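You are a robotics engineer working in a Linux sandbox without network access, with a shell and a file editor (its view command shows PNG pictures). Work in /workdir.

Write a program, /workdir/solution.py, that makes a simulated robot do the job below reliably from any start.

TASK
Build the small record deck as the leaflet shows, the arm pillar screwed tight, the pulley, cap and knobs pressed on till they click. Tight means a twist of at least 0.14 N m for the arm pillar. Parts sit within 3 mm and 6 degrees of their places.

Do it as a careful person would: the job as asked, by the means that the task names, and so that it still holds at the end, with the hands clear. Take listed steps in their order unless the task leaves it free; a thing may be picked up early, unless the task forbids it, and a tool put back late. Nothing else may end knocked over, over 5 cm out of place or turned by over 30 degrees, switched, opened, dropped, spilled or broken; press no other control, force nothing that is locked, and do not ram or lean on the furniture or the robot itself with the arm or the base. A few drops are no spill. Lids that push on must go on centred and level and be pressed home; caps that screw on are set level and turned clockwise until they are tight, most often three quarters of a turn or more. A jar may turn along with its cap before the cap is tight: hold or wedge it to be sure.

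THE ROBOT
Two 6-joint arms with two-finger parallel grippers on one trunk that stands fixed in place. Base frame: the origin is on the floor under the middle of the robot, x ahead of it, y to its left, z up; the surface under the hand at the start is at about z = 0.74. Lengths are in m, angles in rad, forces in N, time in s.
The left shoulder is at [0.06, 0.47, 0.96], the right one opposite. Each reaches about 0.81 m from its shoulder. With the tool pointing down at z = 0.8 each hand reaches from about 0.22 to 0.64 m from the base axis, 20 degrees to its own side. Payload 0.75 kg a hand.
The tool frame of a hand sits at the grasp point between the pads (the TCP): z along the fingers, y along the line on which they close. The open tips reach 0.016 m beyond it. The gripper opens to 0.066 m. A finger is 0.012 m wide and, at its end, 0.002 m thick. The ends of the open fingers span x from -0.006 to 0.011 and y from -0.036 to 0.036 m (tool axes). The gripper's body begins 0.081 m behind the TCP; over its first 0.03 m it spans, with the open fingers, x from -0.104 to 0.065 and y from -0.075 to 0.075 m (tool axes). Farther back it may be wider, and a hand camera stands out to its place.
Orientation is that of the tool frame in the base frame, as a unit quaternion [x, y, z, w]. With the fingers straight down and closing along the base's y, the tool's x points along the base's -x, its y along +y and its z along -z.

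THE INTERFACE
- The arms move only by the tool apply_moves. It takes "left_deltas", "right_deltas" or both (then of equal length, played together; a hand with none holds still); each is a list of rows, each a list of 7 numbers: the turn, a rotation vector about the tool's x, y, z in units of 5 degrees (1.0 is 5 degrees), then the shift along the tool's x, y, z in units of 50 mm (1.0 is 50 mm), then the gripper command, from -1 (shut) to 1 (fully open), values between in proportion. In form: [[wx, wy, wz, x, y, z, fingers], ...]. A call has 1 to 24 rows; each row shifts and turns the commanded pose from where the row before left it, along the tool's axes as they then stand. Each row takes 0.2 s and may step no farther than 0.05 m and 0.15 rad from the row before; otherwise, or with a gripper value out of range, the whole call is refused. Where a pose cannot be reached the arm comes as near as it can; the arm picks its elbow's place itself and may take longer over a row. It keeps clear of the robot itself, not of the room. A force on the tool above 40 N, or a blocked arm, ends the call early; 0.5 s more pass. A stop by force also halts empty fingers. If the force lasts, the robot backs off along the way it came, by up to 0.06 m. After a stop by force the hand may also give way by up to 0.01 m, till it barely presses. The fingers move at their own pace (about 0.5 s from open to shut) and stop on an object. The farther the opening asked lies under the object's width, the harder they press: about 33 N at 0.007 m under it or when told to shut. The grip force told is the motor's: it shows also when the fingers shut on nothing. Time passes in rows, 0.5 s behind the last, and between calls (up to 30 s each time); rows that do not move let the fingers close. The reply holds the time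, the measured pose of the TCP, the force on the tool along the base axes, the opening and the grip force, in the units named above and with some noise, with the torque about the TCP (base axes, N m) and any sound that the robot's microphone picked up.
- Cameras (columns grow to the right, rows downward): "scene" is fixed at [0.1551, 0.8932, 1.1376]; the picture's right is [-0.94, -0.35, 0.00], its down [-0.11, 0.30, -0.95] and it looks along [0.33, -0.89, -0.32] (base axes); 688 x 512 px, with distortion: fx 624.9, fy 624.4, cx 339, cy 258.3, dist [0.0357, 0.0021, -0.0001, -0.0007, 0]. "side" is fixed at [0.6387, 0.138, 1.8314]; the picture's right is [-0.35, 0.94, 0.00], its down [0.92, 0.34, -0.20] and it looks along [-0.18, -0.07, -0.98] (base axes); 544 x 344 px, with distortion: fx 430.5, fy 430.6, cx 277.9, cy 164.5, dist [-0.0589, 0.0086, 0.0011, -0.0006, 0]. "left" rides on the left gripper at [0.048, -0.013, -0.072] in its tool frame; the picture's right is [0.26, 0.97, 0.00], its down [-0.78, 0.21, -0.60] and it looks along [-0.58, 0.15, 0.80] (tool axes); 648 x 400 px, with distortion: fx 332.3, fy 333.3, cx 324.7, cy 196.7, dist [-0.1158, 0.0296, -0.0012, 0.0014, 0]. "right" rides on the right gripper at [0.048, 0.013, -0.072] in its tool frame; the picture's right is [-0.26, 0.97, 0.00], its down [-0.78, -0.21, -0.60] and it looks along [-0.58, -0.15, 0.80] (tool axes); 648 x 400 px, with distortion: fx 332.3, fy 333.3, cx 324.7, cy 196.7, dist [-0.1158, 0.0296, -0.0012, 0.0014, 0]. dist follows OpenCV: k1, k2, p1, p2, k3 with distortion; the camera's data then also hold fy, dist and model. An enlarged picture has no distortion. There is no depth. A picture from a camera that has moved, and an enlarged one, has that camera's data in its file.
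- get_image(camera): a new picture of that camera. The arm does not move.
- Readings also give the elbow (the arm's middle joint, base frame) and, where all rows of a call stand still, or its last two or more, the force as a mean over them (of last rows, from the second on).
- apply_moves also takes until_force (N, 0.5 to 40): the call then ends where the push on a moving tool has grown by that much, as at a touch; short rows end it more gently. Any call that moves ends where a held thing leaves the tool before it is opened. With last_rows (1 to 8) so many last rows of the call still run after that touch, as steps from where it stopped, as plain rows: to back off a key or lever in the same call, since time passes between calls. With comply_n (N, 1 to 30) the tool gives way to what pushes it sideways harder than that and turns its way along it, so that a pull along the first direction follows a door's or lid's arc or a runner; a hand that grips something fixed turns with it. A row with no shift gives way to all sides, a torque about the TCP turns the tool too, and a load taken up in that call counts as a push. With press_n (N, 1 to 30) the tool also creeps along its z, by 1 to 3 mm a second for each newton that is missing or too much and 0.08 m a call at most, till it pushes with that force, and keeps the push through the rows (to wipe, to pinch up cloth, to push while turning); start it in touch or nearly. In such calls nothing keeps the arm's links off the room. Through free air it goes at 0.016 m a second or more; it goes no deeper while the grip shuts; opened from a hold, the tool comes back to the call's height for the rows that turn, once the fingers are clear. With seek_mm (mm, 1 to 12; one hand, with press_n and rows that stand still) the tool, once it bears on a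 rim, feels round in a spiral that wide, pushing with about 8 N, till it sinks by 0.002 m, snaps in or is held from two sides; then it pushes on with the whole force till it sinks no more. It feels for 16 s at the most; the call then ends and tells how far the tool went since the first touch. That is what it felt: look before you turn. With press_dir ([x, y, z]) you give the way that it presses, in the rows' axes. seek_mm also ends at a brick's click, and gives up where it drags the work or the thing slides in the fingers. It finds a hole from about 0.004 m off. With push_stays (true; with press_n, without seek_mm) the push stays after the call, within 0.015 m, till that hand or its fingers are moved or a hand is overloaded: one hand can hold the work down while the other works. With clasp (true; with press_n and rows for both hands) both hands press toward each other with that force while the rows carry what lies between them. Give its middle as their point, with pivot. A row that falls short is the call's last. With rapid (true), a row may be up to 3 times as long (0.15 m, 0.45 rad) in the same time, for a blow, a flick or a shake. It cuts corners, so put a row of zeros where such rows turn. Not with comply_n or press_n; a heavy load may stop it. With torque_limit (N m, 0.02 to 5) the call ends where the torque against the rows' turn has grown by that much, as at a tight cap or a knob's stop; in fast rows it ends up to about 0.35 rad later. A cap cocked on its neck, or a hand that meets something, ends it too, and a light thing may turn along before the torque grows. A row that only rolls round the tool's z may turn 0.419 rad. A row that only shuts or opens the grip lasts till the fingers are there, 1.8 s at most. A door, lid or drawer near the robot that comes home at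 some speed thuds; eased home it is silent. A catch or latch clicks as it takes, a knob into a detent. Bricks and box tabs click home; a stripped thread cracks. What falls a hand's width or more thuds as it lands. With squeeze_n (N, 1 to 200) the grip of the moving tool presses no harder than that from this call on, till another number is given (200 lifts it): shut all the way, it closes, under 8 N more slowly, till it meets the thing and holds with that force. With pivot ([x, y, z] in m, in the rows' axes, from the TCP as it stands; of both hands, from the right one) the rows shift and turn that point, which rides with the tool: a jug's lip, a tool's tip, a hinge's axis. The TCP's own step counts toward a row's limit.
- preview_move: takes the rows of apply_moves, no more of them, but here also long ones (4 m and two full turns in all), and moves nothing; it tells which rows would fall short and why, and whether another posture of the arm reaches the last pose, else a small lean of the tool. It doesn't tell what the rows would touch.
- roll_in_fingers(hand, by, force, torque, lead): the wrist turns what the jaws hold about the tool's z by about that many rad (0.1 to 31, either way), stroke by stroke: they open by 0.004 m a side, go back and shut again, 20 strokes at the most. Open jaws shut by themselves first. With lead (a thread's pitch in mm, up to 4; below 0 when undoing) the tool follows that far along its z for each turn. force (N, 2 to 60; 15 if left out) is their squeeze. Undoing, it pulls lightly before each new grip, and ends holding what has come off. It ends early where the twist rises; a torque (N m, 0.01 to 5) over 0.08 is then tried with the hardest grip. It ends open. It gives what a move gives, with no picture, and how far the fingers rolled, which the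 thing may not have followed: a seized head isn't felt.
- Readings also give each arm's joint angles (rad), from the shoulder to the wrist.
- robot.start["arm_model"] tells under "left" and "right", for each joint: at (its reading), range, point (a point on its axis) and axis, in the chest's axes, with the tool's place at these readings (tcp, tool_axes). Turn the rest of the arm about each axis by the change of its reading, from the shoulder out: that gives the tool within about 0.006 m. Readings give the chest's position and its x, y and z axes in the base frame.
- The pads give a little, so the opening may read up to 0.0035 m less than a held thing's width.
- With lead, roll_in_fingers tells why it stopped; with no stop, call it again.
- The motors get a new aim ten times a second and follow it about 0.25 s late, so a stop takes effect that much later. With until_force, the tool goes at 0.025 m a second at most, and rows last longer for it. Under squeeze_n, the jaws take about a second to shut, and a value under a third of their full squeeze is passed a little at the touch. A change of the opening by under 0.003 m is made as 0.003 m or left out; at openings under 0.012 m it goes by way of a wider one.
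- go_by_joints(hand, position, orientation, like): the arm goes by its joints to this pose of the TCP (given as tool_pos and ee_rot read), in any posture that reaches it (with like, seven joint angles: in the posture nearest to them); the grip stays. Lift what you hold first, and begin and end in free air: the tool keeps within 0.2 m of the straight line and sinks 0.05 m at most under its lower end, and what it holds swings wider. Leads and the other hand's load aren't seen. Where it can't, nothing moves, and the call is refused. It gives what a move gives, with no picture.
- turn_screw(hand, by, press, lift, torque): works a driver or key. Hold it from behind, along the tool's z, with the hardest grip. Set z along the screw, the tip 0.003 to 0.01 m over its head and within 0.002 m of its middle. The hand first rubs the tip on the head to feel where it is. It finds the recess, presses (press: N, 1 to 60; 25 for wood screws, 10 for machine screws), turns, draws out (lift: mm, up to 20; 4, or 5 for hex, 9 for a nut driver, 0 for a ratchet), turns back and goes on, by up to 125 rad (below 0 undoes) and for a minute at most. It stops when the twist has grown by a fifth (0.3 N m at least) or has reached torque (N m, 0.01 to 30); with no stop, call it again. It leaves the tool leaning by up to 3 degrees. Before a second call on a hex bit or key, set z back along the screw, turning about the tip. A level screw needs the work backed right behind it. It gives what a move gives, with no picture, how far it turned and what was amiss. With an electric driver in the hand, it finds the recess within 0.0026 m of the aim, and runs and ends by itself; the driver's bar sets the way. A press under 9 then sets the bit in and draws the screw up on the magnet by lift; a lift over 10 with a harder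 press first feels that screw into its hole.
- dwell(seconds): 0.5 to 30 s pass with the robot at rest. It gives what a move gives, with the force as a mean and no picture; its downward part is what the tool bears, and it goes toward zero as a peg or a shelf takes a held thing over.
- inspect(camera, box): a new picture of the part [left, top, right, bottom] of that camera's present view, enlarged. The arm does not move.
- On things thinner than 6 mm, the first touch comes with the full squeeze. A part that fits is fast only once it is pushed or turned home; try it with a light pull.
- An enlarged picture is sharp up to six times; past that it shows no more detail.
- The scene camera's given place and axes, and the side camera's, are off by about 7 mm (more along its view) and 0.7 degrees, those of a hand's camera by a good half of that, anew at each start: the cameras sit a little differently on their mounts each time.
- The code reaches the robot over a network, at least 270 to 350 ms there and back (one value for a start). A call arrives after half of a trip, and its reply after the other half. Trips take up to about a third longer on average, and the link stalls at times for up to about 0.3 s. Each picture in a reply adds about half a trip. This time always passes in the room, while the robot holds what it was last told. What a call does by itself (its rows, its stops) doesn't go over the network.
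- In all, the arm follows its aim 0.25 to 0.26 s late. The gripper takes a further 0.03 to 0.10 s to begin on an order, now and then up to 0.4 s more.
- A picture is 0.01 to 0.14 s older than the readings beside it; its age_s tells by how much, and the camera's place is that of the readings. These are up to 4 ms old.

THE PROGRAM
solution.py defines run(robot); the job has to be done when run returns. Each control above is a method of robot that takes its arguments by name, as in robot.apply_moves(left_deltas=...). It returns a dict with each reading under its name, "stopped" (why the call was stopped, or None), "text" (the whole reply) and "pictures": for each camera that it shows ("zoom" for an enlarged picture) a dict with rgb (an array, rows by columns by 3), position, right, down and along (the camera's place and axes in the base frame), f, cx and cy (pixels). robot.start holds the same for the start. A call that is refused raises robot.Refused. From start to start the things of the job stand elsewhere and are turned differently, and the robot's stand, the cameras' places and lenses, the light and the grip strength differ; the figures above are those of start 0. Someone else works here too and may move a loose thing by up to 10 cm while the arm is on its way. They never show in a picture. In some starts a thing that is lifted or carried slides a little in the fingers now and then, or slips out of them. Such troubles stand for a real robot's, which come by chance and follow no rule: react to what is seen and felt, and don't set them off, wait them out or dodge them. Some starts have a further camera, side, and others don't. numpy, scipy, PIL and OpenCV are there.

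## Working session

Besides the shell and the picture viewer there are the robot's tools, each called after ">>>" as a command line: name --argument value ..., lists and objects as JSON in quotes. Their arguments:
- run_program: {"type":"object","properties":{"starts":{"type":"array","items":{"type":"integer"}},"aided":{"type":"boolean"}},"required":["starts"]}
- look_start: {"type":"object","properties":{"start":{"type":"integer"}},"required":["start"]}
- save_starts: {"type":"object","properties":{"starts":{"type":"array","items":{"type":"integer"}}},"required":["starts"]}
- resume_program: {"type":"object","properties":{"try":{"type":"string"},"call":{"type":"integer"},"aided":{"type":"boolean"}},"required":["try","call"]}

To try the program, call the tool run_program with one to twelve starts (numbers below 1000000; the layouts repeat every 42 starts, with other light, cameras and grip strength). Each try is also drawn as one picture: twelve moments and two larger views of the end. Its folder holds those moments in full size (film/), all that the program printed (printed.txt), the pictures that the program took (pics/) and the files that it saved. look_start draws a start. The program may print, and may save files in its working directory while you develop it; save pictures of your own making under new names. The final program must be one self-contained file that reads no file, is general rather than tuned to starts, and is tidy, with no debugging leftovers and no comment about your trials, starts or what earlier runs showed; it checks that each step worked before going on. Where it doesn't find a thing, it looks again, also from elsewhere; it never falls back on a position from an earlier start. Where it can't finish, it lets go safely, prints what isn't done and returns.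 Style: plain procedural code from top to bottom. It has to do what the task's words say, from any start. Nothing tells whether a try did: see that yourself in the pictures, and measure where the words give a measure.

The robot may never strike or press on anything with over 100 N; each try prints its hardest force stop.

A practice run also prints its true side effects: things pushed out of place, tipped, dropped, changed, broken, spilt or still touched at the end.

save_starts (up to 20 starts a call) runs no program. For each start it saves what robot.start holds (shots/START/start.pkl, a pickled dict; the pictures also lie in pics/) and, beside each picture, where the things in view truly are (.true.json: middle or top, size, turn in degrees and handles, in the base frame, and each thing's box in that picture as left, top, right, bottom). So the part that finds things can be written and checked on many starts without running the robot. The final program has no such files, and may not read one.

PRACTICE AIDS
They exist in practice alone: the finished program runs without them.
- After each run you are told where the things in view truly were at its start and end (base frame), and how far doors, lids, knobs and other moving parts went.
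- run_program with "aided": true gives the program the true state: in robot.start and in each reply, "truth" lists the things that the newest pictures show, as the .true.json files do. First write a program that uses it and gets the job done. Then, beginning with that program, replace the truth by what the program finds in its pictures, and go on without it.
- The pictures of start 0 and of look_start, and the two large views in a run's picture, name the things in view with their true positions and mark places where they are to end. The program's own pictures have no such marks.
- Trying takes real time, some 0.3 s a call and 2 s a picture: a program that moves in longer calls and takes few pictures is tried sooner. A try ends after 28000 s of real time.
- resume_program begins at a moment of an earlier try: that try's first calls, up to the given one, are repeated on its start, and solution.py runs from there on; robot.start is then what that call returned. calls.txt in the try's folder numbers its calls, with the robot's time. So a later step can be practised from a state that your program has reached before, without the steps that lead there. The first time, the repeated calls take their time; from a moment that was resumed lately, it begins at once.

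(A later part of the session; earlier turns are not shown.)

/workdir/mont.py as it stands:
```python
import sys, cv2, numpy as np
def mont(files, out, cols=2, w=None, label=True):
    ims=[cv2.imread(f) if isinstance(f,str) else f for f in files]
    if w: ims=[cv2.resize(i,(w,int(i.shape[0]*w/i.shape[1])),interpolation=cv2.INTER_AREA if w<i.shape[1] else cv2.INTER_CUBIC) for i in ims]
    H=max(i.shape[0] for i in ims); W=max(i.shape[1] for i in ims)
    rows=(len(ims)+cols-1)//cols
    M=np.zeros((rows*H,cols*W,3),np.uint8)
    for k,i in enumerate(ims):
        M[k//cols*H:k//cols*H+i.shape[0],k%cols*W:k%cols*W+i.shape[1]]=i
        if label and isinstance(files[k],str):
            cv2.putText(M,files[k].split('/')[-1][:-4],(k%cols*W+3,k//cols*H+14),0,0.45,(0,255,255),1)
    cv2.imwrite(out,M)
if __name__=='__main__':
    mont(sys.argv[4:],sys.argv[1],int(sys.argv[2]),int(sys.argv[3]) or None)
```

```bash
cd /workdir && cat src/c_vision.py && cat dev.py bundle.py
```

```text
# ---------------------------------------------------------------- pictures and edge fitting

def make_view(picture, pose=None):
    """A picture with its lens and its camera's pose (x right, y down, z along the view)."""
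    if pose is None:
        pose = given_camera(picture)
    return SimpleNamespace(
        pose=pose, f=picture["f"], fy=picture.get("fy", picture["f"]), cx=picture["cx"], cy=picture["cy"],
        dist=np.array(picture.get("dist", np.zeros(5)), float), rgb=picture["rgb"], blockers=[],
        levels=[picture["rgb"].astype(np.float32)], cache={})


def given_camera(picture):
    u, _, vt = np.linalg.svd(np.c_[picture["right"], picture["down"], picture["along"]])
    return frame(picture["position"], u @ vt)


def project(view, points):
    """Pixels and depths of points."""
    local = (np.atleast_2d(points) - view.pose[:3, 3]) @ view.pose[:3, :3]
    depth = np.maximum(local[:, 2], 1e-4)
    x, y = local[:, 0] / depth, local[:, 1] / depth
    k1, k2, p1, p2, _ = view.dist
    r2 = x * x + y * y
    bend = 1 + k1 * np.minimum(r2, 2.5) + k2 * np.minimum(r2, 2.5) ** 2
    u = view.f * (x * bend + 2 * p1 * x * y + p2 * (r2 + 2 * x * x)) + view.cx
    v = view.fy * (y * bend + p1 * (r2 + 2 * y * y) + 2 * p2 * x * y) + view.cy
    return np.c_[u, v], depth


def rays(view, pixels):
    lens = np.array([[view.f, 0, view.cx], [0, view.fy, view.cy], [0, 0, 1]])
    flat = cv2.undistortPoints(np.array(pixels, float).reshape(-1, 1, 2), lens, view.dist).reshape(-1, 2)
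    return unit(np.c_[flat, np.ones(len(flat))] @ view.pose[:3, :3].T)


def on_level(view, pixels, height):
    """Where the pixels' rays meet a level plane."""
    ray, eye = rays(view, pixels), view.pose[:3, 3]
    return eye + ray * ((height - eye[2]) / np.minimum(ray[:, 2], -1e-3))[:, None]


def in_picture(view, pixels, margin=2):
    rows, columns = view.rgb.shape[:2]
    return (pixels >= margin).all(1) & (pixels[:, 0] < columns - 1 - margin) & (pixels[:, 1] < rows - 1 - margin)


def level(view, n):
    while len(view.levels) <= n:
        view.levels.append(cv2.pyrDown(view.levels[-1]))
    return view.levels[n]


def sample(image, pixels):
    flat = np.ascontiguousarray(pixels.reshape(len(pixels), -1, 2), np.float32)
    values = cv2.remap(image, flat, None, cv2.INTER_LINEAR, borderMode=cv2.BORDER_REPLICATE)
    return values.reshape(pixels.shape[:-1] + image.shape[2:])


def hidden(solids, points, eye, slack=0.15 * MM):
    """Which points the solids hide from the eye; all in the solids' own frame."""
    way = eye - points
    blocked = np.zeros(len(points), bool)
    for solid in solids:
        offset = solid.centre - points
        along = np.clip((offset * way).sum(1) / (way * way).sum(1), 0, 1)
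        near = np.flatnonzero((((offset - along[:, None] * way) ** 2).sum(1) < solid.bound ** 2) & ~blocked)
        if not len(near):
            continue
        p, d = points[near], way[near]
        gap, rate = solid.offsets - slack - p @ solid.normals.T, d @ solid.normals.T
        t = gap / np.where(np.abs(rate) < 1e-12, 1e-12, rate)
        enter = np.where(rate <= -1e-12, t, 0).max(1).clip(0)
        leave = np.where(rate > -1e-12, t, 1).min(1).clip(None, 1)
        if solid.radius:
            p, d = p - solid.centre, d - np.outer(d @ solid.axis, solid.axis)
            p = p - np.outer(p @ solid.axis, solid.axis)
            a, b = (d * d).sum(1) + 1e-15, (p * d).sum(1)
            root = np.sqrt(np.maximum(b * b - a * ((p * p).sum(1) - (solid.radius - slack) ** 2), 0))
            enter, leave = np.maximum(enter, (-b - root) / a), np.minimum(leave, (-b + root) / a)
        blocked[near] = enter < leave
    return blocked


def unblocked(view, points):
    free = np.ones(len(points), bool)
    for shape, T in view.blockers:
        back = inv(T)
        free &= ~hidden(shape.solids, carry(back, points), carry(back, view.pose[:3, 3]))
    return free


def visible_edges(shape, T, view, spacing):
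    """Points about `spacing` pixels apart on the edges that the view shows, with their normals in the picture."""
    eye = carry(inv(T), view.pose[:3, 3])
    edges = shape.edges
    sight = unit(eye - edges[:, 0:3])
    edges = [edges[np.maximum((sight * edges[:, 6:9]).sum(1), (sight * edges[:, 9:12]).sum(1)) > 0.03]]
    for start, axis, length, radius, tag in shape.barrels:
        across = eye - start - axis * ((eye - start) @ axis)
        if norm(across) > 1.3 * radius:
            cosine, toward = radius / norm(across), unit(across)
            for side in (-1, 1):
                out = cosine * toward + side * np.sqrt(1 - cosine ** 2) * np.cross(axis, toward)
                edges.append(line(start + radius * out, start + radius * out + length * axis, out, out, tag))
    edges = np.vstack(edges)
    points = carry(T, edges[:, :3])
    pixels, depth = project(view, points)
    step = project(view, points + edges[:, 3:6] @ T[:3, :3].T)[0] - pixels
    length = np.linalg.norm(step, axis=1) * (in_picture(view, pixels) & (depth > 0.02))
    keep = np.flatnonzero(np.diff(np.floor(np.cumsum(np.minimum(length / spacing, 1))), prepend=0) > 0)
    keep = keep[~hidden(shape.solids, edges[keep, :3], eye)]
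    keep = keep[unblocked(view, points[keep])]
    return edges[keep], pixels[keep], unit(step[keep])[:, ::-1] * (1, -1), depth[keep]


def edge_candidates(view, pixels, normals, reach):
    """Offsets (pixels) and strengths (0 to 1) of the colour steps along each normal."""
    n = int(np.clip(np.ceil(np.log2(reach / 14)), 0, 4))
    scale = 2 ** n
    half = int(np.ceil(reach / scale / 0.7)) + 2
    offsets = np.arange(-half, half + 1) * 0.7
    lines = pixels[:, None] / scale + normals[:, None] * offsets[None, :, None]
    along = normals[:, None, ::-1] * (1, -1)
    profile = sum(sample(level(view, n), lines + k * along) for k in (-1.3, 0, 1.3)) / 3
    slope = profile[:, 2:] - profile[:, :-2]
    contrast = np.linalg.norm(slope, axis=2)
    relative = contrast / np.sqrt(profile[:, 1:-1].mean(2) + 25)
    before, here, after = contrast[:, :-2], contrast[:, 1:-1], contrast[:, 2:]
    peak = (here > before) & (here >= after)
    fraction = 0.5 * (before - after) / np.where(peak, before - 2 * here + after, -1)
    strength = relative[:, 1:-1] ** 2
    strength = strength / (strength + 1.0 + 0.05 * strength.max(1, keepdims=True))
    return (offsets[2:-2] + 0.7 * fraction * peak) * scale, strength * peak


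def edge_terms(shape, T, view, reach, spacing):
    """Edge candidates of one view, in metres at the object, and how a twist of T moves the model's edges."""
    edges, pixels, normals, depth = visible_edges(shape, T, view, spacing)
    if len(edges) < 3:
        return None
    size = depth / view.f
    offsets, strengths = edge_candidates(view, pixels, normals, max(reach / np.median(size), 2.5))
    points = carry(T, edges[:, :3])
    slopes = np.stack([((project(view, points + 1e-5 * e)[0] - pixels) * normals).sum(1) for e in np.eye(3)], 1)
    slopes *= size[:, None] / 1e-5
    return SimpleNamespace(offsets=offsets * size[:, None], strengths=strengths, size=size, edges=edges,
                           pixels=pixels, jacobian=np.c_[slopes, np.cross(points - T[:3, 3], slopes)])


def best_matches(term, predicted, width):
    """For each edge point: its likeliest offset, and how good that match is."""
    width = np.maximum(width, 0.8 * term.size)[:, None]
    merit = term.strengths * np.exp(-0.5 * ((term.offsets - predicted[:, None]) / width) ** 2)
    rows, best = np.arange(len(merit)), merit.argmax(1)
    return term.offsets[rows, best], merit[rows, best], width[:, 0]


def stiffness(shift, turn):
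    """A prior's information matrix from its spreads along and about the frame's axes."""
    return np.diag(np.r_[np.ones(3) * shift, np.ones(3) * turn] ** -2.0)


def fit_pose(shape, T, views, prior, widths, anchor=None, spacing=4):
    """Moves T so that the shape's edges meet those in the views, in rounds of narrowing widths."""
    anchor = T if anchor is None else anchor
    result = SimpleNamespace(pose=T, score=0.0, count=0, information=prior, terms=[])
    for width in widths:
        terms = [t for t in (edge_terms(shape, T, v, 2.5 * width, spacing) for v in views) if t]
        if not terms:
            return result
        twist, pull = np.zeros(6), twist_between(T, anchor)
        for narrow in (1, 0.8, 0.6):
            information, gradient, merits = prior.copy(), prior @ pull, []
            for term in terms:
                offsets, merit, used = best_matches(term, term.jacobian @ twist, width * narrow)
                weighted = term.jacobian * (merit / (4 * used ** 2))[:, None]
                information += weighted.T @ term.jacobian
                gradient += weighted.T @ offsets
                merits.append(merit)
            twist = np.linalg.solve(information, gradient)
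        T = nudged(T, twist)
        merits = np.concatenate(merits)
        result = SimpleNamespace(pose=T, score=float(merits.mean()), count=len(merits),
                                 information=information, terms=terms)
    return result


def edge_maps(view, n):
    """Edge strength of a pyramid level across eight directions, spread by about a pixel."""
    if ("edges", n) not in view.cache:
        image = cv2.GaussianBlur(level(view, n), (0, 0), 0.6)
        gx, gy = (cv2.Sobel(image, -1, dx, 1 - dx, scale=0.175) for dx in (1, 0))
        light = image.mean(2) + 25
        xx, xy, yy = ((a * b).sum(2) / light for a, b in ((gx, gx), (gx, gy), (gy, gy)))
        maps = []
        for a in np.arange(8) * np.pi / 8:
            across = np.cos(a) ** 2 * xx + np.sin(2 * a) * xy + np.sin(a) ** 2 * yy
            maps.append(np.pad(across * (across / (xx + yy + 1e-6)) ** 3 / (xx + yy + 2.0), 1))
        view.cache["edges", n] = np.array(maps, np.float32)
    return view.cache["edges", n]


def shift_search(shape, T, view, reach, grain, count=1):
    """The best poses among those that T takes as the camera pans; reach and grain are metres at the object."""
    eye = view.pose[:3, 3]
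    edges, pixels, normals, depth = visible_edges(shape, T, view, 2)
    if len(edges) < 8:
        return []
    size = np.median(depth) / view.f
    n = int(np.clip(np.round(np.log2(grain / size)), 0, 4))
    pick = np.linspace(0, len(edges) - 1, min(len(edges), 260)).astype(int)
    half = int(np.ceil(reach / size / 2 ** n))
    maps = edge_maps(view, n)
    bins = np.round(np.arctan2(normals[pick, 1], normals[pick, 0]) / (np.pi / 8)).astype(int) % 8
    spots, steps = np.round(pixels[pick] / 2 ** n).astype(int) + 1, np.arange(-half, half + 1)
    rows = np.clip(spots[:, 1, None] + steps, 0, maps.shape[1] - 1)
    columns = np.clip(spots[:, 0, None] + steps, 0, maps.shape[2] - 1)
    scores = maps[bins[:, None, None], rows[:, :, None], columns[:, None, :]].mean(0)
    peaks = np.argwhere(scores >= cv2.dilate(scores, np.ones((3, 3))))
    peaks = peaks[np.argsort(-scores[peaks[:, 0], peaks[:, 1]])[:count]]
    middle, found = pixels.mean(0), []
    for row, column in peaks:
        pan = swing(*rays(view, [middle, middle + (np.array([column, row]) - half) * 2 ** n]))
        found.append((float(scores[row, column]), frame(eye + pan @ (T[:3, 3] - eye), pan @ T[:3, :3])))
    return found

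import os, glob, pickle, json, sys, time
ROOT=os.path.dirname(os.path.abspath(__file__)) if '__file__' in globals() and 'dev.py' in __file__ else '/workdir'
def source(): return ''.join(open(f).read() for f in sorted(glob.glob('/workdir/src/[a-w]_*.py')))
exec(compile(source(),'lib','exec'))
np.set_printoptions(precision=3,suppress=True,linewidth=200)
from mont import mont
def draw(view,items,scale=1,crop=None):
    img=np.ascontiguousarray(view.rgb[:,:,::-1]); 
    if scale!=1: img=cv2.resize(img,None,fx=scale,fy=scale,interpolation=cv2.INTER_CUBIC)
    allp=[]
    for k,(shape,T) in enumerate(items):
        e,px,n,d=visible_edges(shape,T,view,3/scale)
        px=(px+0.5)*scale-0.5; allp.append(px)
        for p in px: cv2.circle(img,(int(p[0]*16),int(p[1]*16)),8,[(0,255,0),(255,0,255),(0,255,255),(255,255,0)][k%4],-1,cv2.LINE_AA,4)
    if crop and len(allp[0]):
        lo=np.maximum(allp[0].min(0)-crop,0).astype(int); hi=(allp[0].max(0)+crop).astype(int); img=img[lo[1]:hi[1],lo[0]:hi[0]]
    return img
def fitsz(img,w,h):
    s=min(w/img.shape[1],h/img.shape[0]); return cv2.resize(img,None,fx=s,fy=s,interpolation=cv2.INTER_AREA if s<1 else cv2.INTER_CUBIC)
NAMES={'deck plinth':'plinth','idler wheel':'idler','platter spindle':'spindle','deck platter':'platter','record weight':'weight','arm rest':'rest','tone arm':'arm','counterweight':'counterweight','headshell':'headshell','motor pulley':'pulley','arm pillar':'pillar','pivot cap':'cap','deck knob':'knob'}
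def true_pose(t):
    n=NAMES[t['name']]; R=rot(EZ*t['yaw']*DEG); c=np.array(t['centre'])
    if n=='plinth': return frame([c[0],c[1],0.75+PLINTH_TOP],R)
    if n=='counterweight': R=R@rot(EX*np.pi/2)
    s=SHAPES[n].corners; return frame(c-R@(s.min(0)+s.max(0))/2,R)
import dev
from dev import *
from scipy.spatial import cKDTree
def all_edges(shape,T,view):
    eye=carry(inv(T),view.pose[:3,3]); edges=[shape.edges]
    for start, axis, length, radius, tag in shape.barrels:
        across = eye - start - axis * ((eye - start) @ axis)
        if norm(across) > 1.3 * radius:
            cosine, toward = radius / norm(across), unit(across)
            for side in (-1, 1):
                out = cosine * toward + side * np.sqrt(1 - cosine ** 2) * np.cross(axis, toward)
                edges.append(line(start + radius * out, start + radius * out + length * axis, out, out, tag))
    return np.vstack(edges)
def bundle(make,params,sig,obs,widths,spacing=4,verbose=True):
    """make(params,view)->shape ; obs: list of namespaces(views,pose,anchor,prior)"""
    names=list(params); p0=np.array([params[n] for n in names],float); p=p0.copy(); K=len(p)
    S=np.array([sig.get(n,sig['*']) for n in names])
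    for w in widths:
        H=np.diag(S**-2.); g=H@(p0-p); back=[]; sc=[]; cache={}
        def shp(k,v):
            key=(k,getattr(v,'gap',0))
            if key not in cache:
                q=p.copy()
                if k>=0: q[k]+=1e-5
                cache[key]=make(SimpleNamespace(**dict(zip(names,q))),v)
            return cache[key]
        for o in obs:
            A=o.prior.copy(); b=o.prior@twist_between(o.pose,o.anchor); B=np.zeros((6,K)); ms=[]
            for v in o.views:
                t=edge_terms(shp(-1,v),o.pose,v,2.5*w,spacing)
                if not t: continue
                off,m,used=best_matches(t,np.zeros(len(t.size)),w); ms.append(m)
                E=all_edges(shp(-1,v),o.pose,v); idx=cKDTree(E[:,:12]).query(t.edges[:,:12])[1]
                Jp=np.zeros((len(m),K))
                for k in range(K):
                    E2=all_edges(shp(k,v),o.pose,v)
                    if len(E2)==len(E): Jp[:,k]=(((E2[idx,:3]-E[idx,:3])@o.pose[:3,:3].T)*t.jacobian[:,:3]).sum(1)/1e-5
                W=m/(4*used**2); J=t.jacobian
                A+=(J*W[:,None]).T@J; b+=(J*W[:,None]).T@off; B+=(J*W[:,None]).T@Jp
                H+=(Jp*W[:,None]).T@Jp; g+=(Jp*W[:,None]).T@off
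            Ai=np.linalg.inv(A); H-=B.T@Ai@B; g-=B.T@Ai@b; back.append((Ai,b,B)); o.score=np.concatenate(ms).mean() if ms else 0; sc.append(o.score)
        dp=np.linalg.solve(H,g); p=p+dp
        for o,(Ai,b,B) in zip(obs,back): o.pose=nudged(o.pose,Ai@(b-B@dp))
    sd=np.sqrt(np.diag(np.linalg.inv(H)))
    if verbose: print('score %.2f'%np.mean(sc),' '.join('%s=%.2f(%.2f)'%(n,a,s) for n,a,s in zip(names,p,sd)))
    return dict(zip(names,p))
def toolview(st,h,pic=None):
    pic=pic or st['pictures'][h]
    Tt=frame(st[h+'_tool_pos'],Rotation.from_quat(st[h+'_ee_rot']).as_matrix())
    return make_view(pic,inv(Tt)@given_camera(pic))
```

```bash
cd /workdir && cat src/x0.py src/kin0.py && cat exp/f2.py exp/v1.py && cat mont.py py
```

```text
import numpy as np, time, os, sys, pickle
from scipy.spatial.transform import Rotation as Rot
np.set_printoptions(precision=4,suppress=True,linewidth=200)
class S: pass
G=S()
def pose(h):
    return np.array(G.r[h+'_tool_pos'],float), Rot.from_quat(G.r[h+'_ee_rot']).as_matrix()
def init(robot):
    G.robot=robot; G.r=robot.start; G.cmd={h:pose(h) for h in ('left','right')}; G.grip={'left':1,'right':1}; G.log=[]
def rows_to(p0,R0,p1,R1,grip,step=0.03,ang=0.12):
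    rv=Rot.from_matrix(R0.T@R1).as_rotvec()
    n=int(max(1,np.ceil(np.linalg.norm(p1-p0)/step),np.ceil(np.linalg.norm(rv)/ang)))
    rows=[];R=R0
    for i in range(n):
        rows.append(list(rv/n/np.radians(5))+list(R.T@(p1-p0)/n/0.05)+[grip])
        R=R@Rot.from_rotvec(rv/n).as_matrix()
    return [[float(x) for x in r] for r in rows]
def send(h,rows,**k):
    for i in range(0,len(rows),24):
        G.r=G.robot.apply_moves(**{h+'_deltas':rows[i:i+24]},**k)
    return G.r
def go(h,p,R,grip=None,step=0.03,**k):
    if grip is not None: G.grip[h]=grip
    p=np.array(p,float)
    send(h,rows_to(*G.cmd[h],p,R,G.grip[h],step),**k)
    G.cmd[h]=(p,R)
    return G.r
def rep(h,tag=''):
    p,R=pose(h); c,C=G.cmd[h]
    print(tag,'t',G.r['t'],'cmd',c,'err mm',np.round((p-c)*1000,1),'deg',np.round(np.degrees(Rot.from_matrix(R@C.T).as_rotvec()),2),'F',G.r[h+'_ft_force'],'M',G.r[h+'_moment'],'q',G.r[h+'_joint angles'],'gap',G.r[h+'_finger_gap'],G.r['stopped'])
def down(yaw=0,tilt=0):
    return Rot.from_euler('z',yaw).as_matrix()@Rot.from_euler('y',-tilt).as_matrix()@np.diag([-1.,1,-1])
def thing(name,r=None):
    return [t for t in (r or G.r)['truth'] if t['name']==name]
def keep(r,tag=''):
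    G.log.append(dict(tag=tag,reply=r,state={k:v for k,v in G.r.items() if k!='pictures'}))
    return r
def dump():
    pickle.dump(G.log,open('log.pkl','wb'))
SHOULDER={'left':np.array([0.06,0.47,0.96]),'right':np.array([0.06,-0.47,0.96])}
def rx(a): c,s=np.cos(a),np.sin(a); return np.array([[1,0,0],[0,c,-s],[0,s,c]])
def ry(a): c,s=np.cos(a),np.sin(a); return np.array([[c,0,s],[0,1,0],[-s,0,c]])
def rz(a): c,s=np.cos(a),np.sin(a); return np.array([[c,-s,0],[s,c,0],[0,0,1]])
SG={'left':np.array([-1,1,1,-1,1,-1.]),'right':np.ones(6)}
TOOL=np.array([[0,0,1.],[0,1,0],[-1,0,0]])
L1=np.array([0.05955,0,0.3]); L2=0.3; L3=0.1998
def fk(h,q):
    q=q*SG[h]
    R=rz(q[0])@ry(q[1]); p=SHOULDER[h]+R@L1
    R=R@ry(q[2]-np.pi/2); p=p+R[:,0]*L2
    R=R@rx(q[3])@ry(q[4])@rx(q[5])
    return p+R[:,0]*L3,R@TOOL
def q6(r,h): return np.array(r[h+'_joint angles'])[[0,1,3,4,5,6]]
def ik(h,p,R):
    w=p-R[:,2]*L3-SHOULDER[h]
    q0=np.arctan2(w[1],w[0]); r=np.hypot(w[0],w[1]); d=np.hypot(r,w[2]); a=np.linalg.norm(L1)
    if d>a+L2-1e-4: return None
    el=np.arctan2(w[2],r)+np.arccos((a*a+d*d-L2*L2)/(2*a*d))
    q1=np.arctan2(L1[2],L1[0])-el
    fo=np.arctan2(w[2]-a*np.sin(el),r-a*np.cos(el))
    q2=-fo-q1+np.pi/2
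    M=(rz(q0)@ry(-fo)).T@R@TOOL.T
    q4=np.arccos(np.clip(M[0,0],-1,1)); q3=np.arctan2(M[1,0],-M[2,0]); q5=np.arctan2(M[0,1],M[0,2])
    return np.array([q0,q1,q2,q3,q4,q5])*SG[h]
CAMP={'left':np.array([0.048,-0.013,-0.072]),'right':np.array([0.048,0.013,-0.072])}
CAMA={'left':np.array([-0.58,0.15,0.8]),'right':np.array([-0.58,-0.15,0.8])}
def look_pose(h,target,dist,yaw,tilt):
    R=down(yaw,tilt); a=np.array([0,0,0.01])-CAMP[h]; a/=np.linalg.norm(a)
    return np.array(target)-R@(CAMP[h]+a*dist),R
def heading(h,p): return np.arctan2(p[1]-SHOULDER[h][1],p[0]-SHOULDER[h][0])
def project(c,X):
    d=np.atleast_2d(X)-c['position']; z=d@c['along']; x=d@c['right']/z; y=d@c['down']/z
    k=c.get('dist',np.zeros(5)); r2=x*x+y*y; f=1+k[0]*r2+k[1]*r2*r2
    return np.c_[c['f']*(x*f+2*k[2]*x*y+k[3]*(r2+2*x*x))+c['cx'],c.get('fy',c['f'])*(y*f+k[2]*(r2+2*y*y)+2*k[3]*x*y)+c['cy']]
from bundle import *
def make(p,v):
    out=[]
    for s in (-1,1):
        def P(x,y,z): return np.array([x,s*(v.gap/2+y),z])*MM
        z1=-28; n=-s*EY; yv=p.y0+(p.yi-p.y0)*(p.zt-p.zv)/(p.zt-z1)
        a,b=P(p.xa,p.y0,p.zt),P(p.xb,p.y0,p.zt); V=P(p.xv,yv,p.zv)
        out+=[line(a,b,n,n),line(a,P(p.xc,p.yi,z1),n,n),line(V,P(p.xe,p.yi,z1),n,n),line(V,P(p.xf,p.yi,z1),n,n),
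              line(P(p.xb,p.t,p.zt),P(p.xd,p.yo,z1),EX,EX), line(b,P(p.xd,p.yi,z1),EX,EX)]
    return SimpleNamespace(edges=np.vstack([np.c_[e[:,:12],np.full(len(e),i)] for i,e in enumerate(out)]),barrels=[],solids=[])
par=dict(xa=-3,xb=6,zt=16,y0=0,yi=4,xc=-13,xd=18,xv=2,zv=-3,xe=-5,xf=10,t=2,yo=15)
obs=[]
def add(views):
    c=views[0].pose[:3,3]
    J=np.eye(6); J[:3,3:]=-np.array([[0,-c[2],c[1]],[c[2],0,-c[0]],[-c[1],c[0],0]])
    obs.append(SimpleNamespace(views=views,pose=np.eye(4),anchor=np.eye(4),prior=J.T@stiffness(0.0025,0.3*DEG)@J))
for s in range(20):
    st=pickle.load(open(f'shots/{s}/start.pkl','rb'))
    for h in ('right','left'):
        v=toolview(st,h); v.gap=66.; add([v])
for run in ('005_start5','005_start9'):
    L=pickle.load(open(f'runs/{run}/log.pkl','rb')); vs=[]
    for e in L:
        if e['tag']=='fingers':
            v=toolview(e['state'],'right',e['reply']['pictures']['right']); v.gap=e['state']['right_finger_gap']*1000
            if v.gap>5: vs.append(v)
    print([v.gap for v in vs]); add(vs)
for rnd in range(3):
    for o in obs:
        sh=make(SimpleNamespace(**par),o.views[0]); v=o.views[0]
        best=None
        for s,T in shift_search(sh,np.eye(4),v,0.008,0.0007,3):
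            T=frame(T[:3,3])
            r=fit_pose(sh,T,[v],o.prior,[0.003,0.002,0.001,0.0007,0.0005],np.eye(4))
            if best is None or r.score>best.score: best=r
        o.pose=best.pose
    par=bundle(make,par,{'*':3},obs,[0.002,0.0015,0.001,0.001,0.0006,0.0004,0.0003,0.0003])
tw=np.array([twist_between(o.views[0].pose,inv(o.pose)@o.views[0].pose) for o in obs])*np.r_[[1000]*3,[57.3]*3]
print(tw.mean(0),tw.std(0),np.round([o.score for o in obs],2))
mont([draw(v,[(make(SimpleNamespace(**par),v),o.pose)]) for o,v in [(obs[0],obs[0].views[0]),(obs[7],obs[7].views[0]),(obs[-1],obs[-1].views[0]),(obs[-1],obs[-1].views[-1])]],'tmp/a.png',2)
from dev import *
L=pickle.load(open('runs/005_start5/log.pkl','rb'))
T0=true_pose([t for t in L[0]['reply']['truth'] if t['name']=='deck plinth'][0])
ims=[]
for e in L[1:]:
    if e['tag']!='plinth': continue
    v=make_view(list(e['reply']['pictures'].values())[0]); t0=time.time()
    best=None
    for s,T in shift_search(SHAPES['plinth'],T0,v,0.03,0.003,3):
        r=fit_pose(SHAPES['plinth'],T,[v],stiffness(0.02,0.1),[0.008,0.005,0.003,0.002,0.001,0.001])
        if best is None or r.score>best.score: best=r
    print(round(best.score,2),best.count,twist_between(T0,best.pose)*np.r_[[1000]*3,[57.3]*3],round(time.time()-t0,2))
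    ims.append(draw(v,[(SHAPES['plinth'],best.pose)]))
mont(ims[:6]+ims[14:17],'tmp/a.png',3)
import sys, cv2, numpy as np
def mont(files, out, cols=2, w=None, label=True):
    ims=[cv2.imread(f) if isinstance(f,str) else f for f in files]
    if w: ims=[cv2.resize(i,(w,int(i.shape[0]*w/i.shape[1])),interpolation=cv2.INTER_AREA if w<i.shape[1] else cv2.INTER_CUBIC) for i in ims]
    H=max(i.shape[0] for i in ims); W=max(i.shape[1] for i in ims)
    rows=(len(ims)+cols-1)//cols
    M=np.zeros((rows*H,cols*W,3),np.uint8)
    for k,i in enumerate(ims):
        M[k//cols*H:k//cols*H+i.shape[0],k%cols*W:k%cols*W+i.shape[1]]=i
        if label and isinstance(files[k],str):
            cv2.putText(M,files[k].split('/')[-1][:-4],(k%cols*W+3,k//cols*H+14),0,0.45,(0,255,255),1)
    cv2.imwrite(out,M)
if __name__=='__main__':
    mont(sys.argv[4:],sys.argv[1],int(sys.argv[2]),int(sys.argv[3]) or None)
#!/bin/bash
cd /workdir; rm -f tmp/a.png; PYTHONPATH=/workdir:$PYTHONPATH OPENBLAS_NUM_THREADS=1 exec python3 "$@"
```

```bash
cd /workdir && ls runs/002_start0/pics runs/004_start4/pics start0/pics && cat shots/0/pics/000_scene.true.json | head -120 && cat solution.py | tail -40
```

```text
runs/002_start0/pics:
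000_left.json
000_left.png
000_right.json
000_right.png
000_scene.json
000_scene.png
000_side.json
000_side.png
001_zoom.json
001_zoom.png
002_zoom.json
002_zoom.png
003_zoom.json
003_zoom.png
004_zoom.json
004_zoom.png
005_zoom.json
005_zoom.png
006_zoom.json
006_zoom.png
007_zoom.json
007_zoom.png
008_zoom.json
008_zoom.png
009_zoom.json
009_zoom.png
010_zoom.json
010_zoom.png
011_zoom.json
011_zoom.png
013_zoom.json
013_zoom.png
014_zoom.json
014_zoom.png
015_zoom.json
015_zoom.png
016_zoom.json
016_zoom.png
017_zoom.json
017_zoom.png

runs/004_start4/pics:
000_left.json
000_left.png
000_right.json
000_right.png
000_scene.json
000_scene.png
000_side.json
000_side.png
003_right.json
003_right.png
004_zoom.json
004_zoom.png
009_right.json
009_right.png
010_zoom.json
010_zoom.png
016_right.json
016_right.png
017_zoom.json
017_zoom.png
022_right.json
022_right.png
023_zoom.json
023_zoom.png
028_right.json
028_right.png
029_zoom.json
029_zoom.png
034_right.json
034_right.png
035_zoom.json
035_zoom.png
040_right.json
040_right.png
041_zoom.json
041_zoom.png
046_right.json
046_right.png
047_zoom.json
047_zoom.png
052_right.json
052_right.png
053_zoom.json
053_zoom.png
058_right.json
058_right.png
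059_zoom.json
059_zoom.png
064_right.json
064_right.png
065_zoom.json
065_zoom.png
070_right.json
070_right.png
071_zoom.json
071_zoom.png
076_right.json
076_right.png
077_zoom.json
077_zoom.png
082_right.json
082_right.png
083_zoom.json
083_zoom.png
088_right.json
088_right.png
089_zoom.json
089_zoom.png
094_right.json
094_right.png
095_zoom.json
095_zoom.png
099_right.json
099_right.png
100_zoom.json
100_zoom.png
105_right.json
105_right.png
106_zoom.json
106_zoom.png
111_right.json
111_right.png
112_zoom.json
112_zoom.png
117_right.json
117_right.png
118_zoom.json
118_zoom.png
123_right.json
123_right.png
124_zoom.json
124_zoom.png
128_right.json
128_right.png
129_zoom.json
129_zoom.png
134_right.json
134_right.png
135_zoom.json
135_zoom.png
139_right.json
139_right.png
141_zoom.json
141_zoom.png
145_left.json
145_left.png
147_zoom.json
147_zoom.png
151_left.json
151_left.png
152_zoom.json
152_zoom.png
157_left.json
157_left.png
158_zoom.json
158_zoom.png
162_left.json
162_left.png
163_zoom.json
163_zoom.png
168_left.json
168_left.png
169_zoom.json
169_zoom.png
173_left.json
173_left.png
174_zoom.json
174_zoom.png

start0/pics:
000_left.json
000_left.png
000_right.json
000_right.png
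000_scene.json
000_scene.png
000_side.json
000_side.png
{"time_s": 0.0, "things": [{"name": "deck plinth", "centre": [0.487, -0.008, 0.776], "size": [0.28, 0.2, 0.052], "yaw": -160.0, "tilt": 0, "foot_top_z": [0.75, 0.802], "box": [245, 255, 432, 318]}, {"name": "idler wheel", "centre": [0.307, 0.376, 0.754], "size": [0.04, 0.04, 0.012], "yaw": -104.0, "tilt": 27, "foot_top_z": [0.738, 0.771], "box": [358, 426, 398, 466]}, {"name": "platter spindle", "centre": [0.359, 0.247, 0.785], "size": [0.028, 0.028, 0.07], "yaw": 160.0, "tilt": 0, "foot_top_z": [0.75, 0.82], "box": [354, 328, 378, 382]}, {"name": "deck platter", "centre": [0.522, 0.313, 0.767], "size": [0.17, 0.17, 0.034], "yaw": 60.0, "tilt": 0, "foot_top_z": [0.75, 0.784], "box": [148, 339, 293, 425]}, {"name": "record weight", "centre": [0.622, -0.233, 0.758], "size": [0.04, 0.04, 0.016], "yaw": 126.0, "tilt": 0, "foot_top_z": [0.75, 0.766], "box": [304, 239, 324, 252]}, {"name": "arm rest", "centre": [0.434, -0.321, 0.776], "size": [0.018, 0.012, 0.05], "yaw": -89.0, "tilt": 0, "foot_top_z": [0.75, 0.801], "box": [410, 220, 418, 240]}, {"name": "tone arm", "centre": [0.515, -0.18, 0.77], "size": [0.022, 0.154, 0.016], "yaw": -89.0, "tilt": 0, "foot_top_z": [0.762, 0.778], "box": [316, 245, 394, 256]}, {"name": "counterweight", "centre": [0.407, -0.214, 0.762], "size": [0.024, 0.018, 0.024], "yaw": -156.0, "tilt": 0, "foot_top_z": [0.75, 0.774], "box": [407, 249, 421, 262]}, {"name": "headshell", "centre": [0.602, -0.306, 0.76], "size": [0.016, 0.03, 0.021], "yaw": -69.0, "tilt": 0, "foot_top_z": [0.75, 0.771], "box": [328, 230, 341, 241]}, {"name": "motor pulley", "centre": [0.361, 0.178, 0.757], "size": [0.014, 0.014, 0.015], "yaw": 28.0, "tilt": 0, "foot_top_z": [0.75, 0.765], "box": [375, 344, 386, 358]}, {"name":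 "arm pillar", "centre": [0.509, -0.295, 0.763], "size": [0.026, 0.026, 0.049], "yaw": -171.0, "tilt": 90, "foot_top_z": [0.75, 0.776], "box": [363, 233, 387, 246]}, {"name": "pivot cap", "centre": [0.557, -0.268, 0.757], "size": [0.019, 0.019, 0.014], "yaw": 42.0, "tilt": 0, "foot_top_z": [0.75, 0.764], "box": [344, 240, 353, 249]}, {"name": "deck knob", "centre": [0.346, -0.359, 0.758], "size": [0.022, 0.022, 0.016], "yaw": -60.0, "tilt": 0, "foot_top_z": [0.75, 0.766], "box": [453, 235, 464, 245]}, {"name": "deck knob", "centre": [0.326, -0.315, 0.758], "size": [0.022, 0.022, 0.016], "yaw": 117.0, "tilt": 0, "foot_top_z": [0.75, 0.766], "box": [459, 241, 471, 253]}, {"name": "record deck parts board", "centre": [0.475, 0.015, 0.756], "size": [0.78, 0.32, 0.032], "yaw": -89.0, "tilt": 0, "foot_top_z": [0.74, 0.772], "box": [96, 232, 473, 472]}]}    q=q*SG[h]
    R=rz(q[0])@ry(q[1]); p=SHOULDER[h]+R@L1
    R=R@ry(q[2]-np.pi/2); p=p+R[:,0]*L2
    R=R@rx(q[3])@ry(q[4])@rx(q[5])
    return p+R[:,0]*L3,R@TOOL
def q6(r,h): return np.array(r[h+'_joint angles'])[[0,1,3,4,5,6]]
def ik(h,p,R):
    w=p-R[:,2]*L3-SHOULDER[h]
    q0=np.arctan2(w[1],w[0]); r=np.hypot(w[0],w[1]); d=np.hypot(r,w[2]); a=np.linalg.norm(L1)
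    if d>a+L2-1e-4: return None
    el=np.arctan2(w[2],r)+np.arccos((a*a+d*d-L2*L2)/(2*a*d))
    q1=np.arctan2(L1[2],L1[0])-el
    fo=np.arctan2(w[2]-a*np.sin(el),r-a*np.cos(el))
    q2=-fo-q1+np.pi/2
    M=(rz(q0)@ry(-fo)).T@R@TOOL.T
    q4=np.arccos(np.clip(M[0,0],-1,1)); q3=np.arctan2(M[1,0],-M[2,0]); q5=np.arctan2(M[0,1],M[0,2])
    return np.array([q0,q1,q2,q3,q4,q5])*SG[h]
CAMP={'left':np.array([0.048,-0.013,-0.072]),'right':np.array([0.048,0.013,-0.072])}
CAMA={'left':np.array([-0.58,0.15,0.8]),'right':np.array([-0.58,-0.15,0.8])}
def look_pose(h,target,dist,yaw,tilt):
    R=down(yaw,tilt); a=np.array([0,0,0.01])-CAMP[h]; a/=np.linalg.norm(a)
    return np.array(target)-R@(CAMP[h]+a*dist),R
def heading(h,p): return np.arctan2(p[1]-SHOULDER[h][1],p[0]-SHOULDER[h][0])
def project(c,X):
    d=np.atleast_2d(X)-c['position']; z=d@c['along']; x=d@c['right']/z; y=d@c['down']/z
    k=c.get('dist',np.zeros(5)); r2=x*x+y*y; f=1+k[0]*r2+k[1]*r2*r2
    return np.c_[c['f']*(x*f+2*k[2]*x*y+k[3]*(r2+2*x*x))+c['cx'],c.get('fy',c['f'])*(y*f+k[2]*(r2+2*y*y)+2*k[3]*x*y)+c['cy']]
def run(robot):
    init(robot); h='right'
    c=np.array(thing('deck plinth')[0]['centre'])
    R=down(np.pi/2,0.15)
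    p=c+[-0.03,-0.165,0]
    go(h,[p[0],p[1],0.9],R,-1); go(h,[p[0],p[1],0.83],R); rep(h)
    robot.get_image(camera='scene')
    go(h,[p[0],p[1],0.79],R,step=0.01); rep(h)
    robot.get_image(camera='scene')
    for i in range(11):
        go(h,G.cmd[h][0]+[0,0.01,0],R,step=0.003); rep(h); print(thing('deck plinth'))
    robot.get_image(camera='scene')
    go(h,G.cmd[h][0]+[0,-0.02,0],R); go(h,G.cmd[h][0]+[0,0,0.12],R)
```

View /workdir/start0/pics/000_scene.png

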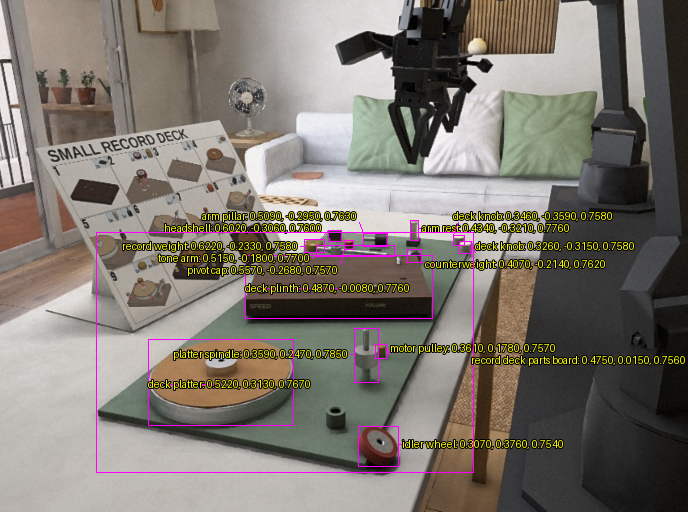

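View /workdir/start0/pics/000_side.png

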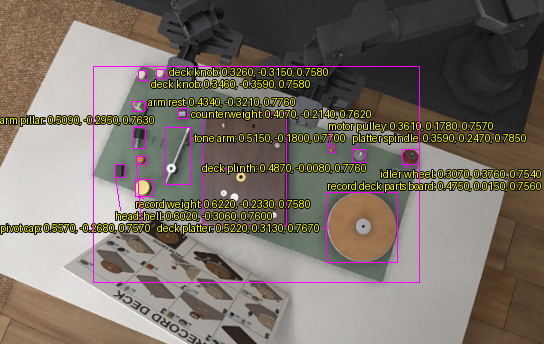

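```bash
cd /workdir && python3 mont.py tmp/l.png 3 600 runs/002_start0/pics/00[2-9]_zoom.png runs/002_start0/pics/010_zoom.png && python3 mont.py tmp/z.png 6 320 runs/004_start4/pics/*_zoom.png && python3 -c "
import pickle
L=pickle.load(open('runs/004_start4/log.pkl','rb'))
for i,e in enumerate(L): print(i,e['tag'],[(k,v['rgb'].shape,round(v['f'])) for k,v in e['reply']['pictures'].items()])
" | head -70
```

```text
0 counterweight [('right', (400, 648, 3), 332)]
1 counterweight [('zoom', (398, 648, 3), 946)]
2 counterweight [('right', (400, 648, 3), 332)]
3 counterweight [('zoom', (398, 648, 3), 943)]
4 counterweight [('right', (400, 648, 3), 332)]
5 counterweight [('zoom', (398, 648, 3), 942)]
6 counterweight [('right', (400, 648, 3), 332)]
7 counterweight [('zoom', (398, 648, 3), 946)]
8 headshell [('right', (400, 648, 3), 332)]
9 headshell [('zoom', (398, 648, 3), 940)]
10 headshell [('right', (400, 648, 3), 332)]
11 headshell [('zoom', (398, 648, 3), 941)]
12 headshell [('right', (400, 648, 3), 332)]
13 headshell [('zoom', (398, 648, 3), 948)]
14 headshell [('right', (400, 648, 3), 332)]
15 headshell [('zoom', (398, 648, 3), 944)]
16 deck knob [('right', (400, 648, 3), 332)]
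17 deck knob [('zoom', (398, 648, 3), 939)]
18 pivot cap [('right', (400, 648, 3), 332)]
19 pivot cap [('zoom', (398, 648, 3), 947)]
20 arm rest [('right', (400, 648, 3), 332)]
21 arm rest [('zoom', (398, 648, 3), 941)]
22 arm rest [('right', (400, 648, 3), 332)]
23 arm rest [('zoom', (398, 648, 3), 949)]
24 arm rest [('right', (400, 648, 3), 332)]
25 arm rest [('zoom', (398, 648, 3), 939)]
26 arm rest [('right', (400, 648, 3), 332)]
27 arm rest [('zoom', (398, 648, 3), 945)]
28 arm pillar [('right', (400, 648, 3), 332)]
29 arm pillar [('zoom', (398, 648, 3), 939)]
30 record weight [('right', (400, 648, 3), 332)]
31 record weight [('zoom', (398, 648, 3), 940)]
32 tone arm [('right', (400, 648, 3), 332)]
33 tone arm [('zoom', (398, 648, 3), 946)]
34 tone arm [('right', (400, 648, 3), 332)]
35 tone arm [('zoom', (398, 648, 3), 946)]
36 tone arm [('right', (400, 648, 3), 332)]
37 tone arm [('zoom', (398, 648, 3), 950)]
38 tone arm [('right', (400, 648, 3), 332)]
39 tone arm [('zoom', (398, 648, 3), 940)]
40 plinth [('right', (400, 648, 3), 332)]
41 plinth [('zoom', (398, 648, 3), 936)]
42 plinth [('right', (400, 648, 3), 332)]
43 plinth [('zoom', (398, 648, 3), 937)]
44 plinth [('right', (400, 648, 3), 332)]
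45 plinth [('zoom', (398, 648, 3), 943)]
46 plinth [('right', (400, 648, 3), 332)]
47 plinth [('zoom', (398, 648, 3), 935)]
48 plinth [('left', (400, 648, 3), 332)]
49 plinth [('zoom', (398, 648, 3), 953)]
50 plinth [('left', (400, 648, 3), 332)]
51 plinth [('zoom', (398, 648, 3), 957)]
52 motor pulley [('left', (400, 648, 3), 332)]
53 motor pulley [('zoom', (398, 648, 3), 950)]
54 idler wheel [('left', (400, 648, 3), 332)]
55 idler wheel [('zoom', (398, 648, 3), 949)]
56 platter spindle [('left', (400, 648, 3), 332)]
57 platter spindle [('zoom', (398, 648, 3), 948)]
58 deck platter [('left', (400, 648, 3), 332)]
59 deck platter [('zoom', (398, 648, 3), 599)]
```

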